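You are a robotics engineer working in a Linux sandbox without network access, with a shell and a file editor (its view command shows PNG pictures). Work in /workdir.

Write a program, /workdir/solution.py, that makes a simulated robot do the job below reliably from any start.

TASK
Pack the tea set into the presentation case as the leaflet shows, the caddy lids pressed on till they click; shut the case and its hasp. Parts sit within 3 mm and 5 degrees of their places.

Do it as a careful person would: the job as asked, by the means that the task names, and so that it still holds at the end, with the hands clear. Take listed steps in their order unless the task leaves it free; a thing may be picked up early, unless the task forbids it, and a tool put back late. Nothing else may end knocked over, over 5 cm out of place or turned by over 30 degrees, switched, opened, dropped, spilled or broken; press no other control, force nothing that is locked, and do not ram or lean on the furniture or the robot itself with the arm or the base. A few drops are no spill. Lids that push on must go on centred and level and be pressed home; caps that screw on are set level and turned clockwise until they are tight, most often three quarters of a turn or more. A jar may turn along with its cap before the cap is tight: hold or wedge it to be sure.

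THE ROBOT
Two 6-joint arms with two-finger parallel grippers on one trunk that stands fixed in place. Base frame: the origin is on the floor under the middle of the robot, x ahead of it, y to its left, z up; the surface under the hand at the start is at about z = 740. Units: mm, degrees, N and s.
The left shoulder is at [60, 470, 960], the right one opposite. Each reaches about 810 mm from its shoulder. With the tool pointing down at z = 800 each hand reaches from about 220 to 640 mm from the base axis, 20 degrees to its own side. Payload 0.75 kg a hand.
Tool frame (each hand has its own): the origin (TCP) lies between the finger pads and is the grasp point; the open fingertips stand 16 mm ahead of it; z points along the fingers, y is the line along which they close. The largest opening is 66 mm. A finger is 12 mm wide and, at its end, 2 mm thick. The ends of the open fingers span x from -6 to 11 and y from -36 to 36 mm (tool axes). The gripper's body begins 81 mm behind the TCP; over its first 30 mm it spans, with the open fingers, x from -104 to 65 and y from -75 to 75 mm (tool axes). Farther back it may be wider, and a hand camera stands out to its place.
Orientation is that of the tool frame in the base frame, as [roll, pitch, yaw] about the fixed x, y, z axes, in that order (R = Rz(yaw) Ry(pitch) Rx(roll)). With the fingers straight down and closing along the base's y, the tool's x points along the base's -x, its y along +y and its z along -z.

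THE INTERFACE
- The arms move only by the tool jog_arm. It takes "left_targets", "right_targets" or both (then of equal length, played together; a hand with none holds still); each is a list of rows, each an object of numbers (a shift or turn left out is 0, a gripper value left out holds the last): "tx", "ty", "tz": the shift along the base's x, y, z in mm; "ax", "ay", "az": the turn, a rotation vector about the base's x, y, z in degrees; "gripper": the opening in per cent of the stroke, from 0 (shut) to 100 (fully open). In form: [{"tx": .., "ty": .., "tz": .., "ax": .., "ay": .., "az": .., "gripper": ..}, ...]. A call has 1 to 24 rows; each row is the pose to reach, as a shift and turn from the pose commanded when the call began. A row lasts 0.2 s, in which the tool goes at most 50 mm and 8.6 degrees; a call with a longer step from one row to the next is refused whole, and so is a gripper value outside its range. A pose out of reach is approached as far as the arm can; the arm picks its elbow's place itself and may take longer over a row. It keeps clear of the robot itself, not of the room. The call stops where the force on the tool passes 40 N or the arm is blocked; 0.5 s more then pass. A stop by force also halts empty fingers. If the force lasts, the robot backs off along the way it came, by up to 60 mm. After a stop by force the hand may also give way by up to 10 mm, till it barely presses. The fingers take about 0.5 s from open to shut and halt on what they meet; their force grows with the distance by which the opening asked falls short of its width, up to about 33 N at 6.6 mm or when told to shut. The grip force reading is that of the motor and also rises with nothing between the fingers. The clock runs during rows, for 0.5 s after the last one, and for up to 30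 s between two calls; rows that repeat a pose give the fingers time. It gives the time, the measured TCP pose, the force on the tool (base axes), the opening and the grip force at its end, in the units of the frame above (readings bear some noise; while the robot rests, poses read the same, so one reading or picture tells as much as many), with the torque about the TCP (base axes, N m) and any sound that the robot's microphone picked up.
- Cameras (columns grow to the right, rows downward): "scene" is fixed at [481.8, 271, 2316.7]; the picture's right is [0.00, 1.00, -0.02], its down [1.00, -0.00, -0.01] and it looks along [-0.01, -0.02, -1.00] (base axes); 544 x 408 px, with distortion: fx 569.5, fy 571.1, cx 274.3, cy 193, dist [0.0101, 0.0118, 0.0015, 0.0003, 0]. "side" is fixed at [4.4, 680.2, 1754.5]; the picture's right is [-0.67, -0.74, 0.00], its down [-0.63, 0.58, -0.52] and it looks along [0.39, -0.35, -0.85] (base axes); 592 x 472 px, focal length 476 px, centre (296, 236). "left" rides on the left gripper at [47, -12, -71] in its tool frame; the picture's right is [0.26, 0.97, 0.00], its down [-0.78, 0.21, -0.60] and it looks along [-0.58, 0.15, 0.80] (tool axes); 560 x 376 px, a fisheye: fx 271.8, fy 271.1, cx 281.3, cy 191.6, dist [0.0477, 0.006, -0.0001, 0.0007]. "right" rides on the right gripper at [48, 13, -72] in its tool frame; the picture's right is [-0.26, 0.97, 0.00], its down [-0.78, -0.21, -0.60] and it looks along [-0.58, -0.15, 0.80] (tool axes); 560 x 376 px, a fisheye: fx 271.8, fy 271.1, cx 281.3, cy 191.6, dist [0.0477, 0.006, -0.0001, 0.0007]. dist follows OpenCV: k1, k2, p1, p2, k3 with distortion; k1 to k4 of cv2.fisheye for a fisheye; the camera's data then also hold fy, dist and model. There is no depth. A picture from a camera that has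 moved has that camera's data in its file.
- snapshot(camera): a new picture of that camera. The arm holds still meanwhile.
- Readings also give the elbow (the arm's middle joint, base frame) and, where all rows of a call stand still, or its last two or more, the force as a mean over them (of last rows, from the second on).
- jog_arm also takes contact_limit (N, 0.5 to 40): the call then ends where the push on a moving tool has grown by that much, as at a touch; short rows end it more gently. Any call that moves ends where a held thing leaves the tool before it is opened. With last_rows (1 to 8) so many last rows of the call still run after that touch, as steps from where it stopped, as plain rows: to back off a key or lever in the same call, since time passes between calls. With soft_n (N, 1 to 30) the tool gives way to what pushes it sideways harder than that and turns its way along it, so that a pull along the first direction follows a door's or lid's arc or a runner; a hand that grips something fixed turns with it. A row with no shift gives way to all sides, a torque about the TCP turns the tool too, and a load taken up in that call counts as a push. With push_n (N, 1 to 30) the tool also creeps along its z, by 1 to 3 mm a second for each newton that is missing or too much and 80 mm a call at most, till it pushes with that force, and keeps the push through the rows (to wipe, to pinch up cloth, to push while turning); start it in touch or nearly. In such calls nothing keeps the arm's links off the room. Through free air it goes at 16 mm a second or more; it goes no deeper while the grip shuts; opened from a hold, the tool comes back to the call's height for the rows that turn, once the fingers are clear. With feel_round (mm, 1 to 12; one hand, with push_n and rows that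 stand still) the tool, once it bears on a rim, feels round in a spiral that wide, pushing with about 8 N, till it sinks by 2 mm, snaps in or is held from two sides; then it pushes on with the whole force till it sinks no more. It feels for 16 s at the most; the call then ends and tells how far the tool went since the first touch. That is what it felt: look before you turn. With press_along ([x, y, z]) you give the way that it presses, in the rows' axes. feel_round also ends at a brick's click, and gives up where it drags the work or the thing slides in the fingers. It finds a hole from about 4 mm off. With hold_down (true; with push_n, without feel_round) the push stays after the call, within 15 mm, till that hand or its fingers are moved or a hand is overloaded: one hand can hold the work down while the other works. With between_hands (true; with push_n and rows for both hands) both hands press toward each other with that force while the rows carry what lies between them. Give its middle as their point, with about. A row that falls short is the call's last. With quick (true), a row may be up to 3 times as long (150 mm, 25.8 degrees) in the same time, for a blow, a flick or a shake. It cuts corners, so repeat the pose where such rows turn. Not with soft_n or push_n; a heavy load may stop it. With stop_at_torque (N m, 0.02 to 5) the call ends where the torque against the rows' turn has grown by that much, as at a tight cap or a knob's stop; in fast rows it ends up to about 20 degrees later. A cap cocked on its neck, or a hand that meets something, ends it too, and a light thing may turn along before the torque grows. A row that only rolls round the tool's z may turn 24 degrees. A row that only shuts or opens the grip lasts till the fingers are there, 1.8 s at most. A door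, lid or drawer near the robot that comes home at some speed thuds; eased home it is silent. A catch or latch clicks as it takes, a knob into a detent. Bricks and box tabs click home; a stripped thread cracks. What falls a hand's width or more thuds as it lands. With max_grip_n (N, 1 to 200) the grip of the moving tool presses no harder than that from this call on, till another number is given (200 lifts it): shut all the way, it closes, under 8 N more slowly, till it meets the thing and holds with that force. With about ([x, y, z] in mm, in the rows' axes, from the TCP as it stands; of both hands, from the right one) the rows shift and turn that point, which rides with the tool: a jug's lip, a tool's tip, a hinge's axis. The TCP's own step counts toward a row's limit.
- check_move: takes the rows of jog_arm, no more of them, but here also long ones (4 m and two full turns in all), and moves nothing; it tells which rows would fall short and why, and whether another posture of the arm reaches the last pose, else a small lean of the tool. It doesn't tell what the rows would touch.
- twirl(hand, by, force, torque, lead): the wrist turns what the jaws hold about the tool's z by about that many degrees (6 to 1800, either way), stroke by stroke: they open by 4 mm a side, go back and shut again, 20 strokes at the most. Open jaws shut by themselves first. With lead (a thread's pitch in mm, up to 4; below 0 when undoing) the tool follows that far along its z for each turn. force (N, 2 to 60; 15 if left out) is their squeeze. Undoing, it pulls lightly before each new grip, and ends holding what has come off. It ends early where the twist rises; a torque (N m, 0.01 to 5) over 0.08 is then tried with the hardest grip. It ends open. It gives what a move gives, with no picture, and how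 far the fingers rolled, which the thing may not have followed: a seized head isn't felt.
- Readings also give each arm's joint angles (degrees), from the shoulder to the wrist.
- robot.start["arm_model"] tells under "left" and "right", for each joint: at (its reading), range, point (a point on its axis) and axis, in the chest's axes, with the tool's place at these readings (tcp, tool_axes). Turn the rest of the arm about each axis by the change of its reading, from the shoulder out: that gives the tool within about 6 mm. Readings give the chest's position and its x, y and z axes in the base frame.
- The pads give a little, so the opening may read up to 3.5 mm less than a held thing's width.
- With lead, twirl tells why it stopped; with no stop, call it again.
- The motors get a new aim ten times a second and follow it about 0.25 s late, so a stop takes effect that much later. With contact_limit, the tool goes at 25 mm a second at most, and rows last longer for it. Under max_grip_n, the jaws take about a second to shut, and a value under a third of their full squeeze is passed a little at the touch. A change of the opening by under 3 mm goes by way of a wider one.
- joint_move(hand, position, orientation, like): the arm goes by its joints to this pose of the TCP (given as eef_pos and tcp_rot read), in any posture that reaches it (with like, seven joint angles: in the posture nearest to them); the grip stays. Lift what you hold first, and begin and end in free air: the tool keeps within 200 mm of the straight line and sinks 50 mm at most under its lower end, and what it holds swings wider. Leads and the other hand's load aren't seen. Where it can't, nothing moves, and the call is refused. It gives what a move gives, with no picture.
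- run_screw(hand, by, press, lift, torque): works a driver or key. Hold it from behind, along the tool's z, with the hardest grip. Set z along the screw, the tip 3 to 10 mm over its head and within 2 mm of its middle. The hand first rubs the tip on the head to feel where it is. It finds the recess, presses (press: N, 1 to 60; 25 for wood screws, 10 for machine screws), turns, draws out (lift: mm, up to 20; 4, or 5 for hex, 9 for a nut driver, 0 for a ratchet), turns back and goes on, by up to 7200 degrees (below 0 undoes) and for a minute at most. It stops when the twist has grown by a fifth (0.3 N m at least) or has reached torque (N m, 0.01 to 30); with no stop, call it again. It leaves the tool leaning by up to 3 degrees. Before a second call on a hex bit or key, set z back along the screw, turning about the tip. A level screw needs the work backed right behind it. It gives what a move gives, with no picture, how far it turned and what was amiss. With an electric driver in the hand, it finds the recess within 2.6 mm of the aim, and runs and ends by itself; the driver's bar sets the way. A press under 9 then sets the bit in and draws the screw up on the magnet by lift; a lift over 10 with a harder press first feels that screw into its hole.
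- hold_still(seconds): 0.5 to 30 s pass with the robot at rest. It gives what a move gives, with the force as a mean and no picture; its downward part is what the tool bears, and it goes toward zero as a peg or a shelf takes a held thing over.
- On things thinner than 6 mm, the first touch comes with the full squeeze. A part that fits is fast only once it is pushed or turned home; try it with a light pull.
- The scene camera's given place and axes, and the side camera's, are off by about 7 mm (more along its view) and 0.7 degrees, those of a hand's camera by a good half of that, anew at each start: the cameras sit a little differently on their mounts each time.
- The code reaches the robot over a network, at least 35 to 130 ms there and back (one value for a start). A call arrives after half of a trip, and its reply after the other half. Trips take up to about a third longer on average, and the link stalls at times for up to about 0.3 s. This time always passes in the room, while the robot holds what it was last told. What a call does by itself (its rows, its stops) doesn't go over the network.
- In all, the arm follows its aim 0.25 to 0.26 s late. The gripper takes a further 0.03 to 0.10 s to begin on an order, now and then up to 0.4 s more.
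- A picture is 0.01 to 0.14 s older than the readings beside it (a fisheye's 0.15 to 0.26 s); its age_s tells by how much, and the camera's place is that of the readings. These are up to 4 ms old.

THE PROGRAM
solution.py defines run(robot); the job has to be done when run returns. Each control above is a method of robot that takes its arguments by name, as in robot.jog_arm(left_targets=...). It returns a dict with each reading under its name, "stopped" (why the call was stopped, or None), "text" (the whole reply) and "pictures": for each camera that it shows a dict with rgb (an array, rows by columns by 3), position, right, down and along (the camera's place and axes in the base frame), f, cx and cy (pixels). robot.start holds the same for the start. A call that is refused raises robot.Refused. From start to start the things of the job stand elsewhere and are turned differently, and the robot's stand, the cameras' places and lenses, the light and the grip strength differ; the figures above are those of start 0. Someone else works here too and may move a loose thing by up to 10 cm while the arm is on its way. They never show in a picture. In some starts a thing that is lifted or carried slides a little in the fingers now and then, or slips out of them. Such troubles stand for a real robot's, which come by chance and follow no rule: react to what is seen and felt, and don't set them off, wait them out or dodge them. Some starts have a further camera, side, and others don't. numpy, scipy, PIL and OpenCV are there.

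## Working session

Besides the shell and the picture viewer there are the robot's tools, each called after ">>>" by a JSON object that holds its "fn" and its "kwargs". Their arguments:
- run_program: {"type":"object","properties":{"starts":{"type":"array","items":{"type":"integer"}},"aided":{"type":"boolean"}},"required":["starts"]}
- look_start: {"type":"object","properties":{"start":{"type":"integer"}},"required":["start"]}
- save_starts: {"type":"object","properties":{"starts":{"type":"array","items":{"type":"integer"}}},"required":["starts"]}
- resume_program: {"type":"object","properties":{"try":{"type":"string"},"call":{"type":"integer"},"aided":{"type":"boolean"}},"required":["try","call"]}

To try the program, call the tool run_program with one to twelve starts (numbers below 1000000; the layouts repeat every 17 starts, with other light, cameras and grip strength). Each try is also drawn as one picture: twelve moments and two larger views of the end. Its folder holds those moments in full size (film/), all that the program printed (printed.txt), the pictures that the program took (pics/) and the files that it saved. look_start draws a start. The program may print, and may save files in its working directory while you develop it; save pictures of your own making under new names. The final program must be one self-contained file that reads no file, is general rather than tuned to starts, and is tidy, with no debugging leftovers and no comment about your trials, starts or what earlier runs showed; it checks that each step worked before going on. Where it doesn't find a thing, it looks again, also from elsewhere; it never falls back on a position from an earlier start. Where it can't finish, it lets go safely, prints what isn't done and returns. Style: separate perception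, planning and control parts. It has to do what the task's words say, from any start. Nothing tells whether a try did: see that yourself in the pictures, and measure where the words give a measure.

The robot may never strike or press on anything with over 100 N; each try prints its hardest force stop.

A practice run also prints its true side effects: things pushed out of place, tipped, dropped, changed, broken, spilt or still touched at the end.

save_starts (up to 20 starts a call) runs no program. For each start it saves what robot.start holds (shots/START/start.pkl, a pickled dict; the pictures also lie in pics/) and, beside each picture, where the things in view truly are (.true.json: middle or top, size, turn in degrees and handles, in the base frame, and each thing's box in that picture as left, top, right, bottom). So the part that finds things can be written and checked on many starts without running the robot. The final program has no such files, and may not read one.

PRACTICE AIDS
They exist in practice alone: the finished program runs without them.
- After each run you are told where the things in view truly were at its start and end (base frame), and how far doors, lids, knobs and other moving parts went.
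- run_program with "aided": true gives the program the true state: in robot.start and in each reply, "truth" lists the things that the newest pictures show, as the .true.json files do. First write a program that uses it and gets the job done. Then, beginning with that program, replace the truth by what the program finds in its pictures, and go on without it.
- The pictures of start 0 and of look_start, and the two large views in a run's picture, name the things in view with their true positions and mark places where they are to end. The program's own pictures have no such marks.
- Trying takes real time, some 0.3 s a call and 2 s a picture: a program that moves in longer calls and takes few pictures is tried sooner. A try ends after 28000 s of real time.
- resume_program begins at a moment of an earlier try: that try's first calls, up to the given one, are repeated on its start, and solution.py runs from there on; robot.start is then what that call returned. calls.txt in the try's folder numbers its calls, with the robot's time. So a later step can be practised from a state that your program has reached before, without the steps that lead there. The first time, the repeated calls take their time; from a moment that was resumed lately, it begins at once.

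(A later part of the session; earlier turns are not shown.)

View /workdir/v/a.png

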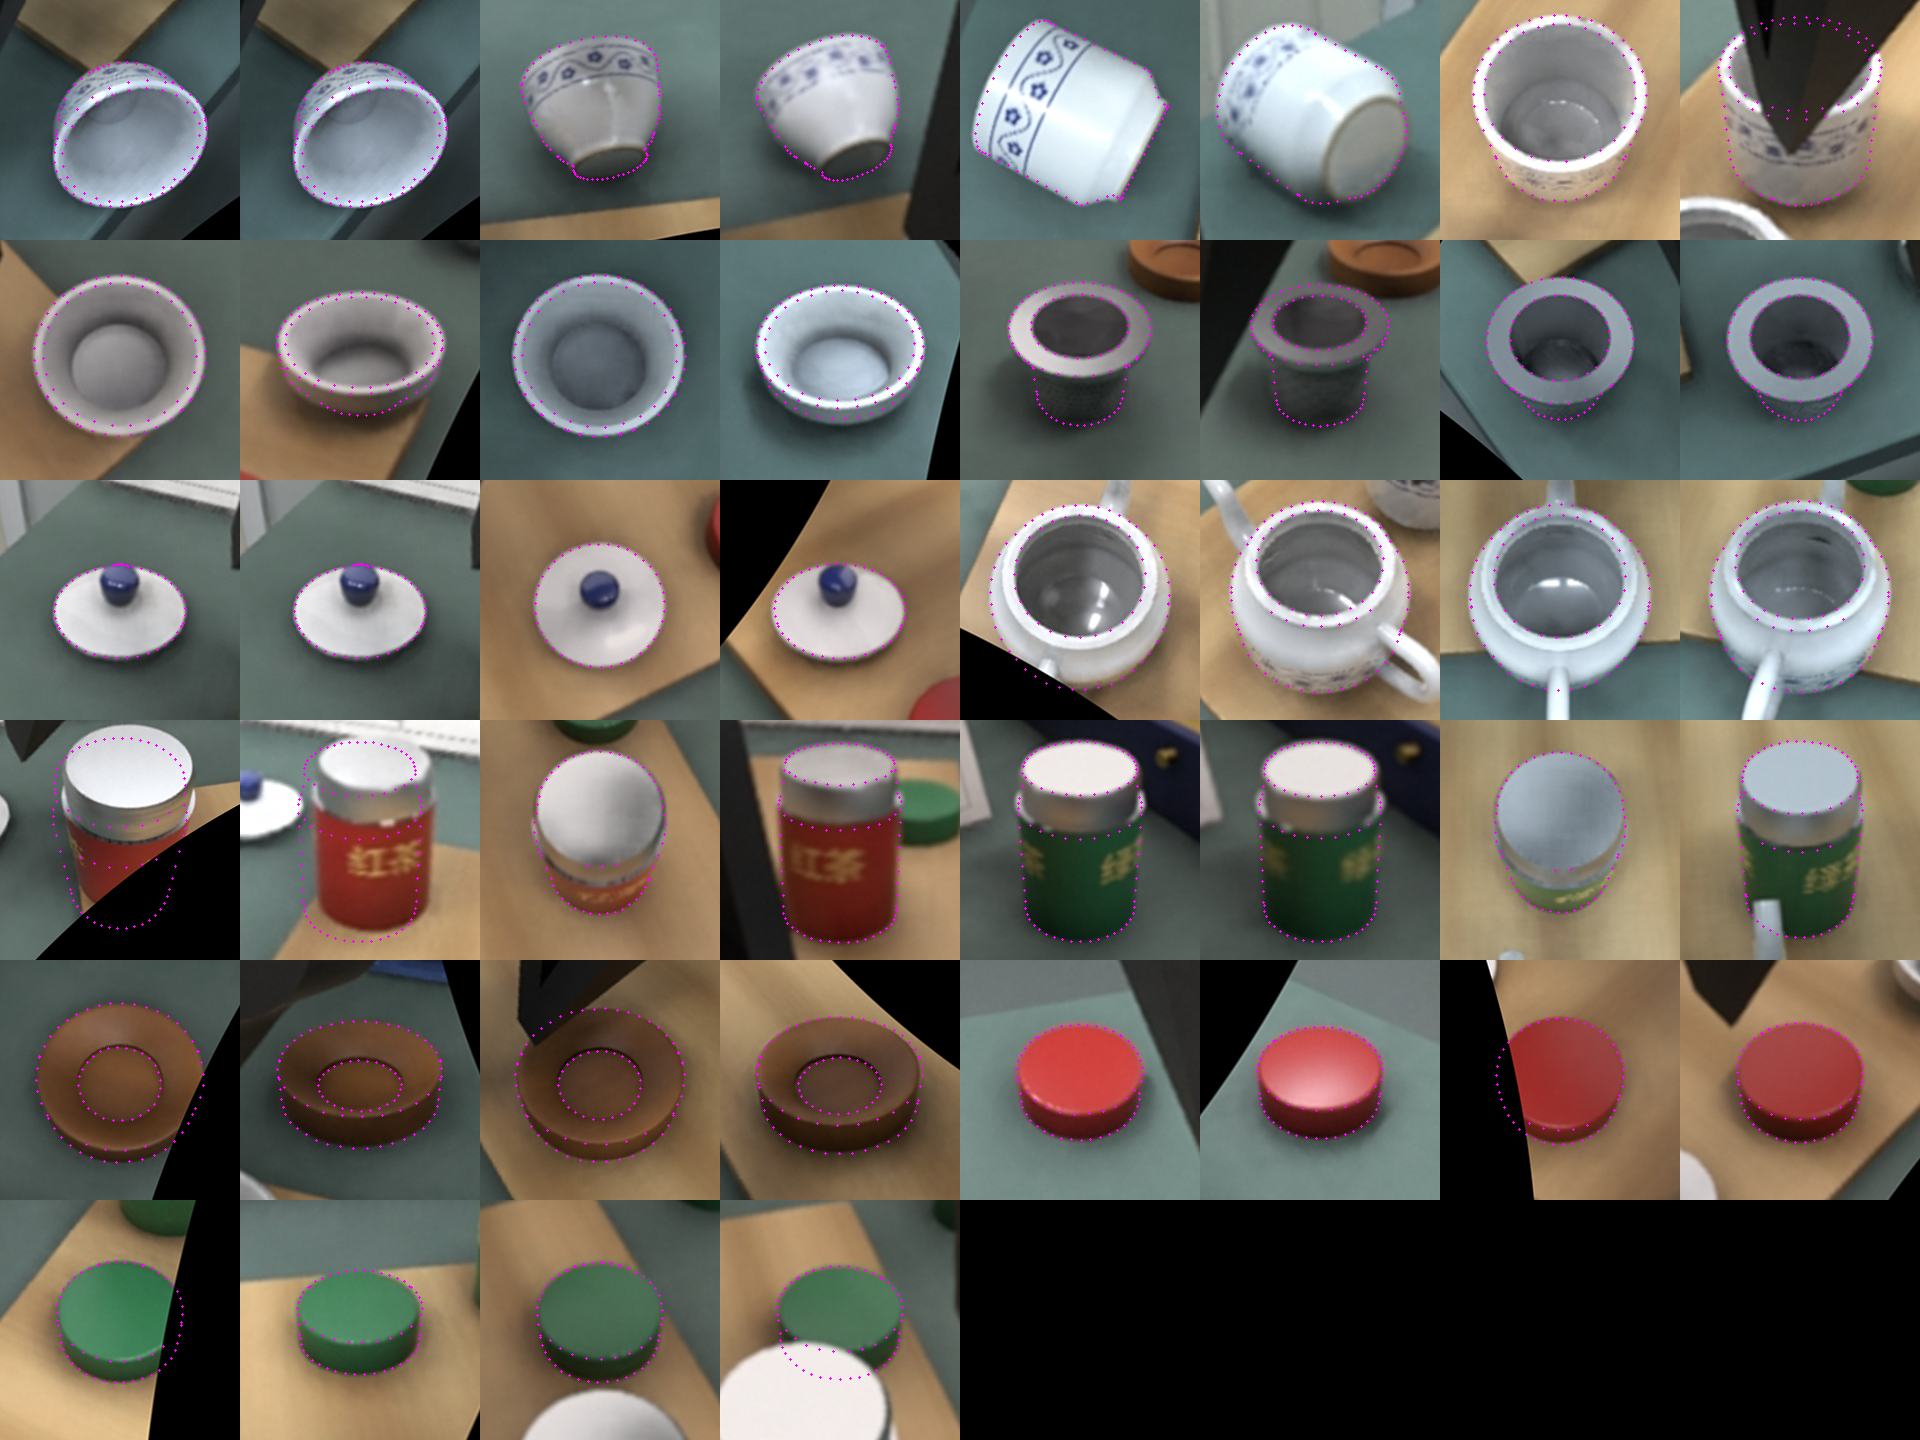

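```bash
cd /workdir; ls; ls src exp runs; wc -l src/*.py; cat src/a_base.py src/b_arm.py
```

```text
dev.py
exp
mont.py
pics
py
runs
shots
solution.py
src
start0
v
exp:
cal0.py
cal1.py
cal_004_start10.pkl
cal_004_start13.pkl
cal_004_start14.pkl
cal_004_start3.pkl
cal_004_start4.pkl
cal_004_start9.pkl
cal_005_start0.pkl
cal_005_start16.pkl
cal_005_start4.pkl
cal_005_start5.pkl
cal_005_start7.pkl
cal_005_start8.pkl
casefit0.py
col0.py
col1.py
col2.py
col3.py
e1.py
e2.py
e3.py
e4.py
fing0.py
fing1.py
inst_bamboo_saucer.pkl
inst_flowered_cup.pkl
inst_green_caddy.pkl
inst_green_lid.pkl
inst_infuser.pkl
inst_pitcher.pkl
inst_red_caddy.pkl
inst_red_lid.pkl
inst_tea_sieve.pkl
inst_teapot.pkl
inst_teapot_lid.pkl
joint0.py
joint1.py
kin0.py
mount0.py
prof0.py
simple.py
views.pkl

runs:
002_start3
003_start0
004_start10
004_start13
004_start14
004_start3
004_start4
004_start9
005_start0
005_start16
005_start4
005_start5
005_start7
005_start8
006_start12
006_start5
007_start13
007_start14

src:
a_base.py
b_arm.py
c_colour.py
d_edges.py
e_shapes.py
e_turned.py
f_layout.py
g_calibration.py
  168 src/a_base.py
   79 src/b_arm.py
   65 src/c_colour.py
  197 src/d_edges.py
  102 src/e_shapes.py
   80 src/e_turned.py
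   91 src/f_layout.py
  150 src/g_calibration.py
  932 total
import math
import time

import cv2
import numpy as np
from scipy import ndimage
from scipy.spatial.transform import Rotation

cv2.setNumThreads(1)

# ======================================================================
# Geometry: poses are 4x4 matrices in mm; angles are degrees
# ======================================================================

UP = np.array([0.0, 0.0, 1.0])


def vec(*values):
    return np.array(values, float)


def unit(v):
    return v / (np.linalg.norm(v, axis=-1, keepdims=True) + 1e-12)


def norm(v):
    return float(np.linalg.norm(v))


def wrap(angle):
    return (angle + 180.0) % 360.0 - 180.0


def heading(v):
    return math.degrees(math.atan2(v[1], v[0]))


def bearing(angle):
    return vec(math.cos(math.radians(angle)), math.sin(math.radians(angle)), 0.0)


def angle_between(a, b):
    return math.degrees(math.atan2(norm(np.cross(a, b)), float(np.dot(a, b))))


def turn(rotvec):
    """Rotation matrix of a rotation vector in degrees."""
    return cv2.Rodrigues(np.radians(np.asarray(rotvec, float)))[0]


def turn_of(R):
    return Rotation.from_matrix(R).as_rotvec(degrees=True)


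def turn_z(angle):
    return turn([0.0, 0.0, angle])


def turn_onto(a, b):
    """The least rotation that takes direction a to direction b."""
    axis = np.cross(a, b)
    if norm(axis) < 1e-9:
        return np.eye(3) if np.dot(a, b) > 0 else turn(180 * unit(np.cross(a, a[[1, 2, 0]] + [0.1, 0, 0])))
    return turn(unit(axis) * angle_between(a, b))


def pose(p=(0.0, 0.0, 0.0), R=None):
    T = np.eye(4)
    T[:3, 3] = p
    if R is not None:
        T[:3, :3] = R
    return T


def inverse(T):
    return pose(-T[:3, :3].T @ T[:3, 3], T[:3, :3].T)


def apply(T, points):
    return np.asarray(points, float) @ T[:3, :3].T + T[:3, 3]


def shifted(T, shift):
    return pose(T[:3, 3] + shift, T[:3, :3])


def turned_about(T, point, R):
    return pose(point + R @ (T[:3, 3] - point), R @ T[:3, :3])


def difference(goal, T):
    """Shift and rotation vector, in the base's axes, that take T to goal."""
    return np.r_[goal[:3, 3] - T[:3, 3], turn_of(goal[:3, :3] @ T[:3, :3].T)]


def moved(T, step):
    return pose(T[:3, 3] + step[:3], turn(step[3:]) @ T[:3, :3])


def tool_axes(azimuth, lean=0.0, roll=0.0):
    """Tool pointing down, its fingers leaning toward the azimuth, then rolled about its own z."""
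    return turn_z(azimuth) @ turn([0.0, -lean, 0.0]) @ np.diag([-1.0, 1.0, -1.0]) @ turn_z(roll)


# ======================================================================
# Cameras
# ======================================================================

class Lens:
    """Maps between pixels and directions in a camera's own axes."""

    def __init__(self, picture):
        self.f = vec(picture['f'], picture.get('fy', picture['f']))
        self.c = vec(picture['cx'], picture['cy']) - 0.5
        self.fisheye = picture.get('model') == 'fisheye'
        self.k = np.r_[picture.get('dist', np.zeros(5)), np.zeros(5)][:5]
        self.height, self.width = picture['rgb'].shape[:2]

    def _bend(self, theta):
        t = theta * theta
        k = self.k
        return 1 + t * (k[0] + t * (k[1] + t * (k[2] + t * k[3])))

    def _distort(self, x, y):
        k1, k2, p1, p2, k3 = self.k
        r = np.minimum(x * x + y * y, 4.0)
        g = 1 + r * (k1 + r * (k2 + r * k3))
        return (x * g + 2 * p1 * x * y + p2 * (r + 2 * x * x),
                y * g + p1 * (r + 2 * y * y) + 2 * p2 * x * y)

    def project(self, P):
        x, y, z = P[..., 0], P[..., 1], P[..., 2]
        if self.fisheye:
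            r = np.hypot(x, y) + 1e-9
            theta = np.arctan2(r, z)
            s = theta * self._bend(theta) / r
            u, v = x * s, y * s
        else:
            z = np.maximum(z, 1.0)
            u, v = self._distort(x / z, y / z)
        return np.stack([u, v], -1) * self.f + self.c

    def rays(self, pixels):
        q = (np.asarray(pixels, float) - self.c) / self.f
        u, v = q[..., 0], q[..., 1]
        if self.fisheye:
            r = np.hypot(u, v) + 1e-9
            theta = r
            for _ in range(12):
                theta = r / self._bend(theta)
            s = np.sin(theta) / r
            return np.stack([u * s, v * s, np.cos(theta)], -1)
        x, y = u, v
        for _ in range(8):
            a, b = self._distort(x, y)
            x, y = x + u - a, y + v - b
        return unit(np.stack([x, y, np.ones_like(x)], -1))


def camera_pose(picture):
    axes = np.array([picture['right'], picture['down'], picture['along']], float).T
    return pose(picture['position'], Rotation.from_matrix(axes).as_matrix())


def read_pose(reading, side):
    R = Rotation.from_euler('xyz', reading[side + '_tcp_rot'], degrees=True).as_matrix()
    return pose(reading[side + '_eef_pos'], R)

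# ======================================================================
# The arm's geometry
# ======================================================================

SIDES = ('left', 'right')
REAL_JOINTS = [0, 1, 3, 4, 5, 6]


def spin(axis, angles):
    """Rotation matrices about the y (1) or z (2) axis for an array of angles."""
    c, s = np.cos(np.radians(angles)), np.sin(np.radians(angles))
    R = np.zeros(np.shape(angles) + (3, 3))
    i, j = (axis + 1) % 3, (axis + 2) % 3
    R[..., axis, axis] = 1.0
    R[..., i, i], R[..., i, j], R[..., j, i], R[..., j, j] = c, -s, s, c
    return R


class Linkage:
    """Kinematics of one arm. Its angles are waist, shoulder, elbow, forearm roll, wrist pitch and tool roll."""

    def __init__(self, start, side):
        model = start['arm_model'][side]
        point, at = np.array(model['point'], float), np.array(model['at'], float)
        self.side = side
        self.shoulder = point[1] + np.round(np.array(start['chest position'], float) / 5) * 5
        upper = point[3] - point[1]
        self.upper = norm(upper)
        self.bend = angle_between(upper, UP) * np.sign(upper[0]) - at[1]
        self.fore = norm(point[5] - point[3])
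        self.hand = norm(np.array(model['tcp']) - point[5])
        mirror = np.sign(model['axis'][0][2])
        self.signs = vec(mirror, 1, 1, mirror, 1, mirror)
        self.limits = np.sort(np.array(model['range'], float)[REAL_JOINTS] * self.signs[:, None], 1)

    def angles(self, reading):
        return np.array(reading[self.side + '_joint angles'], float)[REAL_JOINTS] * self.signs

    def frames(self, a):
        """Elbow, wrist, the forearm's axes and the tool's pose."""
        waist = spin(2, a[..., 0])
        elbow = self.shoulder + (waist @ spin(1, a[..., 1] + self.bend))[..., 2] * self.upper
        fore = waist @ spin(1, a[..., 1] + a[..., 2]) @ spin(2, a[..., 3])
        wrist = elbow + fore[..., 2] * self.fore
        T = np.zeros(a.shape[:-1] + (4, 4))
        T[..., :3, :3] = fore @ spin(1, a[..., 4]) @ spin(2, a[..., 5])
        T[..., :3, 3] = wrist + T[..., :3, 2] * self.hand
        T[..., 3, 3] = 1.0
        return elbow, wrist, fore, T

    def tool(self, a):
        return self.frames(a)[3]

    def solve(self, T):
        """Angles for the poses, and how many millimetres of reach or degrees of travel each leaves to spare."""
        d = T[..., :3, 3] - T[..., :3, 2] * self.hand - self.shoulder
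        out, span = np.hypot(d[..., 0], d[..., 1]), np.linalg.norm(d, axis=-1)
        u, f = self.upper, self.fore
        lift = np.degrees(np.arccos(np.clip((u * u + span ** 2 - f * f) / (2 * u * span), -1, 1)))
        fold = np.degrees(np.arccos(np.clip((span ** 2 - u * u - f * f) / (2 * u * f), -1, 1)))
        waist = np.degrees(np.arctan2(d[..., 1], d[..., 0]))
        shoulder = np.degrees(np.arctan2(out, d[..., 2])) - lift - self.bend
        elbow = fold + self.bend
        W = np.swapaxes(spin(2, waist) @ spin(1, shoulder + elbow), -1, -2) @ T[..., :3, :3]
        a = np.stack([waist, shoulder, elbow,
                      np.degrees(np.arctan2(W[..., 1, 2], W[..., 0, 2])),
                      np.degrees(np.arccos(np.clip(W[..., 2, 2], -1, 1))),
                      np.degrees(np.arctan2(W[..., 2, 1], -W[..., 2, 0]))], -1)
        travel = np.minimum(a - self.limits[:, 0], self.limits[:, 1] - a)
        spare = np.minimum.reduce([u + f - span, 1.5 * travel.min(-1), a[..., 4] - 6.0,
                                   110.0 - np.abs(a[..., 3])])
        return a, spare

    def azimuth(self, point):
        return heading(point - self.shoulder)

    def distance(self, point):
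        return norm((point - self.shoulder)[:2])
```

```bash
cd /workdir; cat src/c_colour.py src/d_edges.py
```

```text
# ======================================================================
# Perception: materials, told apart by their tint (log of red and of blue over green)
# ======================================================================

DARK, TABLE, GREY, BOARD, LINING, BAMBOO, BROWN, RED, RUST, GREEN, OLIVE, NAVY, CLOTH = range(13)

TINT_STREAKS = [
    (TABLE, (-0.22, -0.06), (-0.14, -0.04)), (GREY, (-0.04, 0.0), (0.04, -0.10)),
    (GREY, (-0.03, 0.0), (-0.03, 0.14)), (BOARD, (0.13, -0.25), (0.215, -0.37)),
    (LINING, (0.16, -0.52), (0.36, -1.30)), (BAMBOO, (0.24, -0.46), (0.37, -0.70)),
    (BROWN, (0.26, -0.16), (0.42, -0.52)), (BROWN, (0.42, -0.52), (0.54, -0.90)),
    (RED, (0.50, -0.02), (1.40, -0.08)), (RUST, (0.65, -0.38), (1.20, -0.42)),
    (GREEN, (-0.38, -0.24), (-0.95, -0.47)), (OLIVE, (-0.12, -0.52), (-0.60, -0.54)),
    (NAVY, (-0.07, 0.33), (-0.22, 0.65)), (CLOTH, (-0.27, 0.44), (-0.55, 0.70))]
TINT_STEP, TINT_SPAN = 0.01, 1.6


def material_table():
    axis = np.arange(-TINT_SPAN, TINT_SPAN, TINT_STEP) + TINT_STEP / 2
    tints = np.stack(np.meshgrid(axis, axis, indexing='ij'), -1)
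    distances = []
    for _, a, b in TINT_STREAKS:
        a, b = vec(*a), vec(*b)
        along = np.clip((tints - a) @ (b - a) / norm(b - a) ** 2, 0, 1)
        distances.append(np.linalg.norm(tints - a - along[..., None] * (b - a), axis=-1))
    return np.array([streak[0] for streak in TINT_STREAKS], np.uint8)[np.argmin(distances, 0)]


MATERIAL_OF_TINT = material_table()


def tint_cells(image):
    level = np.log(cv2.GaussianBlur(image, (0, 0), 0.5) + 3)
    cells = (level[..., [0, 2]] - level[..., [1]] + TINT_SPAN) / TINT_STEP
    return np.clip(cells, 0, len(MATERIAL_OF_TINT) - 1).astype(int)


def materials(image):
    cells = tint_cells(image)
    return np.where(image.max(2) < 16, DARK, MATERIAL_OF_TINT[cells[..., 0], cells[..., 1]]).astype(np.uint8)


def among(labels, kinds):
    table = np.zeros(256, bool)
    table[list(kinds)] = True
    return table[labels]


def white_balance(picture):
    """Gains that give the table top and the wooden boards their known tints."""
    image = np.asarray(picture['rgb'])[..., :3].astype(np.float32)
    cells = tint_cells(image)[image.max(2) > 45]
    counts = np.zeros(MATERIAL_OF_TINT.shape)
    np.add.at(counts, (cells[:, 0], cells[:, 1]), 1)
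    counts = cv2.GaussianBlur(counts, (0, 0), 1.5)
    span = 18

    def around(tint):
        i, j = (round((t + TINT_SPAN) / TINT_STEP) for t in tint)
        return counts[i - span:i + span + 1, j - span:j + span + 1]

    both = around((-0.17, -0.05)) * (around((0.17, -0.32)) + 0.1 * around((0.18, -0.6)))
    i, j = np.unravel_index(both.argmax(), both.shape)
    return np.exp(-vec(i - span + 0.5, 0, j - span + 0.5) * TINT_STEP)
# ======================================================================
# Perception: fitting the edges of a known shape to a picture
# ======================================================================

BRIGHTER = vec(0.4, 0.4, 0.2)
YELLOWER = vec(0.5, 0.5, -1.0)
BLUER = vec(-0.3, -0.7, 1.0)
REDDER = vec(1.0, -0.6, -0.4)
ANY_CHANGE = vec(0.0, 0.0, 0.0)


class Edges:
    """Samples on a shape's edges: place, direction, outward side and how the colour changes outward.

    Where inside is not 0, its bits name the materials that have to end at the edge.
    """

    def __init__(self, point, tangent, outward, change, inside=0):
        self.point = np.atleast_2d(point)
        self.tangent, self.outward, self.change = (
            np.broadcast_to(a, self.point.shape) for a in (tangent, outward, change))
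        self.inside = np.broadcast_to(inside, len(self.point))

    def __len__(self):
        return len(self.point)

    def fields(self):
        return self.point, self.tangent, self.outward, self.change, self.inside

    def __getitem__(self, keep):
        return Edges(*(field[keep] for field in self.fields()))

    def placed(self, T):
        R = T[:3, :3].T
        return Edges(apply(T, self.point), self.tangent @ R, self.outward @ R, self.change, self.inside)

    @staticmethod
    def join(pieces):
        return Edges(*map(np.concatenate, zip(*(piece.fields() for piece in pieces))))

    @staticmethod
    def line(a, b, outward, change, count, inside=0):
        a, b = np.asarray(a, float), np.asarray(b, float)
        t = (np.arange(count)[:, None] + 0.5) / count
        return Edges(a + t * (b - a), unit(b - a), np.asarray(outward, float), change, inside)

    @staticmethod
    def circle(centre, radius, change, count=36):
        a = (np.arange(count) + 0.5) * 2 * np.pi / count
        radial = np.c_[np.cos(a), np.sin(a), 0 * a]
        return Edges(centre + radius * radial, np.c_[-np.sin(a), np.cos(a), 0 * a], radial, change)


def bits(*kinds):
    return sum(1 << kind for kind in kinds)


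def sample(image, pixels, border=0, method=cv2.INTER_LINEAR):
    shape = pixels.shape[:-1]
    flat = np.ascontiguousarray(pixels, np.float32).reshape(-1, 2)
    rows = -(-len(flat) // 1024) or 1
    padded = np.zeros((rows * 1024, 2), np.float32)
    padded[:len(flat)] = flat
    out = cv2.remap(image, padded.reshape(rows, 1024, 2), None, method, borderValue=(border,) * 4)
    return out.reshape((rows * 1024,) + image.shape[2:])[:len(flat)].reshape(shape + image.shape[2:])


class View:
    """A picture with its lens, the camera's pose and the pixels that show the robot's own fingers."""

    def __init__(self, picture, T=None, gains=(1.0, 1.0, 1.0)):
        self.lens = Lens(picture)
        self.raw = np.asarray(picture['rgb'])[..., :3]
        self.hidden = np.zeros(self.raw.shape[:2], np.uint8)
        if self.lens.fisheye:
            black = (cv2.blur(self.raw.max(2), (3, 3)) < 4).astype(np.uint8)
            rows, columns = np.indices(black.shape)
            black[np.hypot(columns - self.lens.c[0], rows - self.lens.c[1]) < 0.5 * self.lens.width] = 0
            self.hidden = cv2.dilate(black, np.ones((13, 13), np.uint8))
        self.place(camera_pose(picture) if T is None else T)
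        self.image = cv2.GaussianBlur(self.raw.astype(np.float32), (0, 0), 0.6) * np.float32(gains)
        self.labels = materials(self.image)

    def place(self, T):
        self.T, self.to_camera, self.eye = T, inverse(T), T[:3, 3]

    def project(self, points):
        return self.lens.project(apply(self.to_camera, points))

    def rays(self, pixels):
        return self.lens.rays(pixels) @ self.T[:3, :3].T

    def on_level(self, pixels, height):
        d = self.rays(pixels)
        return self.eye + d * ((height - self.eye[2]) / np.minimum(d[..., 2], -1e-3))[..., None]

    def shows(self, points):
        return sample(self.hidden, self.project(points), 1, cv2.INTER_NEAREST) == 0

    def scale_at(self, point):
        """Pixels per millimetre."""
        return self.lens.f[0] / max(norm(point - self.eye), 1.0)

    def trace(self, edges):
        """Pixels of the edge samples and their outward normals in the picture."""
        p = edges.point
        uv, along, out = self.project(np.stack([p, p + 0.1 * edges.tangent, p + 0.1 * edges.outward]))
        t = unit(along - uv)
        n = np.c_[-t[:, 1], t[:, 0]]
        return uv, n * np.where(np.sum((out - uv) * n, 1) < 0, -1.0, 1.0)[:, None]

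    def holds(self, pixels, inside):
        """Whether the pixels show one of the materials whose bits are set."""
        return (inside >> sample(self.labels, pixels, DARK, cv2.INTER_NEAREST)) & 1

    def match(self, edges, reach, hidden=None):
        """Finds the best step in colour within reach (pixels) of each sample, across the edge."""
        hidden = self.hidden if hidden is None else hidden
        uv, n = self.trace(edges)
        visible = sample(hidden, uv, 1, cv2.INTER_NEAREST) == 0
        edges, uv, n = edges[visible], uv[visible], n[visible]
        t = np.c_[n[:, 1], -n[:, 0]]
        step = 0.5 if reach < 4 else 1.0
        s = np.arange(-math.ceil(reach / step) - 2, math.ceil(reach / step) + 3) * step
        line = uv[:, None] + n[:, None] * s[:, None]
        profile = sample(self.image, line + t[:, None] * vec(-0.8, 0.8)[:, None, None, None]).mean(0)
        slope = (profile[:, 2:] - profile[:, :-2]) / (2 * step)
        grey = slope @ np.full(3, 1 / 3)
        unsigned = np.sqrt(np.maximum(3.0 * np.sum(slope ** 2, 2) - 8.0 * grey ** 2, 0.0))
        d = np.where(edges.change.any(1)[:, None], np.einsum('nkc,nc->nk', slope, edges.change), unsigned)
        line, s, middle = line[:, 2:-2], s[2:-2], d[:, 1:-1]
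        peak = (middle >= d[:, 2:]) & (middle > d[:, :-2]) & (middle > 2.0)
        peak &= sample(hidden, line, 1, cv2.INTER_NEAREST) == 0
        if edges.inside.any():
            within, beyond = self.holds(line + n[:, None] * vec(-2.2, 2.6)[:, None, None, None], edges.inside[:, None])
            peak &= (within > beyond) | (edges.inside == 0)[:, None]
        merit = np.where(peak, np.sqrt(np.abs(middle)) * np.exp(-0.7 * (s / reach) ** 2), 0.0)
        i, k = np.arange(len(uv)), merit.argmax(1)
        bend = np.minimum(d[i, k] - 2 * d[i, k + 1] + d[i, k + 2], -1e-6)
        offset = s[k] + step * np.clip(0.5 * (d[i, k] - d[i, k + 2]) / bend, -0.5, 0.5)
        return Matches(visible, uv + n * offset[:, None], n, merit[i, k] > 0)


class Matches:
    """Which samples of some edges are visible, and for these, where the picture has its edge."""

    def __init__(self, visible, pixel, normal, found):
        self.visible, self.pixel, self.normal, self.found = visible, pixel, normal, found

    def misses(self, view, points):
        return np.sum((view.project(points) - self.pixel) * self.normal, -1)

    def normal_equations(self, view, points, pivot, width):
        """Robust least squares for a shift and a turn (radians) about the pivot; also how many samples agree."""
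        points = points[self.visible]
        miss = self.misses(view, points + np.vstack([np.zeros(3), 0.05 * np.eye(3)])[:, None])
        slide = (miss[1:] - miss[0]).T / 0.05
        J = np.c_[slide, np.cross(points - pivot, slide)]
        weight = self.found / (1 + (miss[0] / (1.5 * width)) ** 2) ** 2 / (2.0 * width) ** 2
        agreeing = np.sum(self.found * np.exp(-0.5 * (miss[0] / 0.9) ** 2))
        return J.T @ (J * weight[:, None]), -J.T @ (weight * miss[0]), agreeing


class Fit:
    """A shape's pose, the information that the edges hold on it, and how many of them agree."""

    def __init__(self, T, information, agreeing, visible, total):
        self.T, self.information = T, information
        self.agreeing, self.visible = agreeing, visible
        self.support = agreeing / max(visible, 1.0)
        self.shown = visible / max(total, 1.0)


def spread(*sigmas):
    """Information matrix of independent errors."""
    return np.diag(1.0 / np.square(np.array(sigmas, float)))


def refine(sights, T, prior, reaches, centre=None):
    """Moves a shape's pose T till its edges lie on those in the pictures.

    sights are (view, outline); outline(eye) gives the edges that show from the eye, both in the shape's frame.
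    prior is the information on the pose's shift and turn (base axes) from centre, which is T if left out.
    """
    centre = T if centre is None else centre
    units = np.r_[np.ones(3), np.radians(np.ones(3))]
    for reach in reaches:
        width = max(0.45, 0.22 * reach)
        shapes = [outline(apply(inverse(T), view.eye)) for view, outline in sights]
        found = [view.match(edges.placed(T), reach) for (view, _), edges in zip(sights, shapes)]
        for _ in range(2):
            sums = [matches.normal_equations(view, apply(T, edges.point), T[:3, 3], width)
                    for (view, _), edges, matches in zip(sights, shapes, found)]
            information, pull, agreeing = (sum(terms) for terms in zip(*sums))
            information, pull = information * np.outer(units, units), pull * units
            T = moved(T, np.linalg.solve(information + prior, pull + prior @ difference(centre, T)))
    return Fit(T, information, agreeing, sum(m.visible.sum() for m in found), sum(map(len, shapes)))
```

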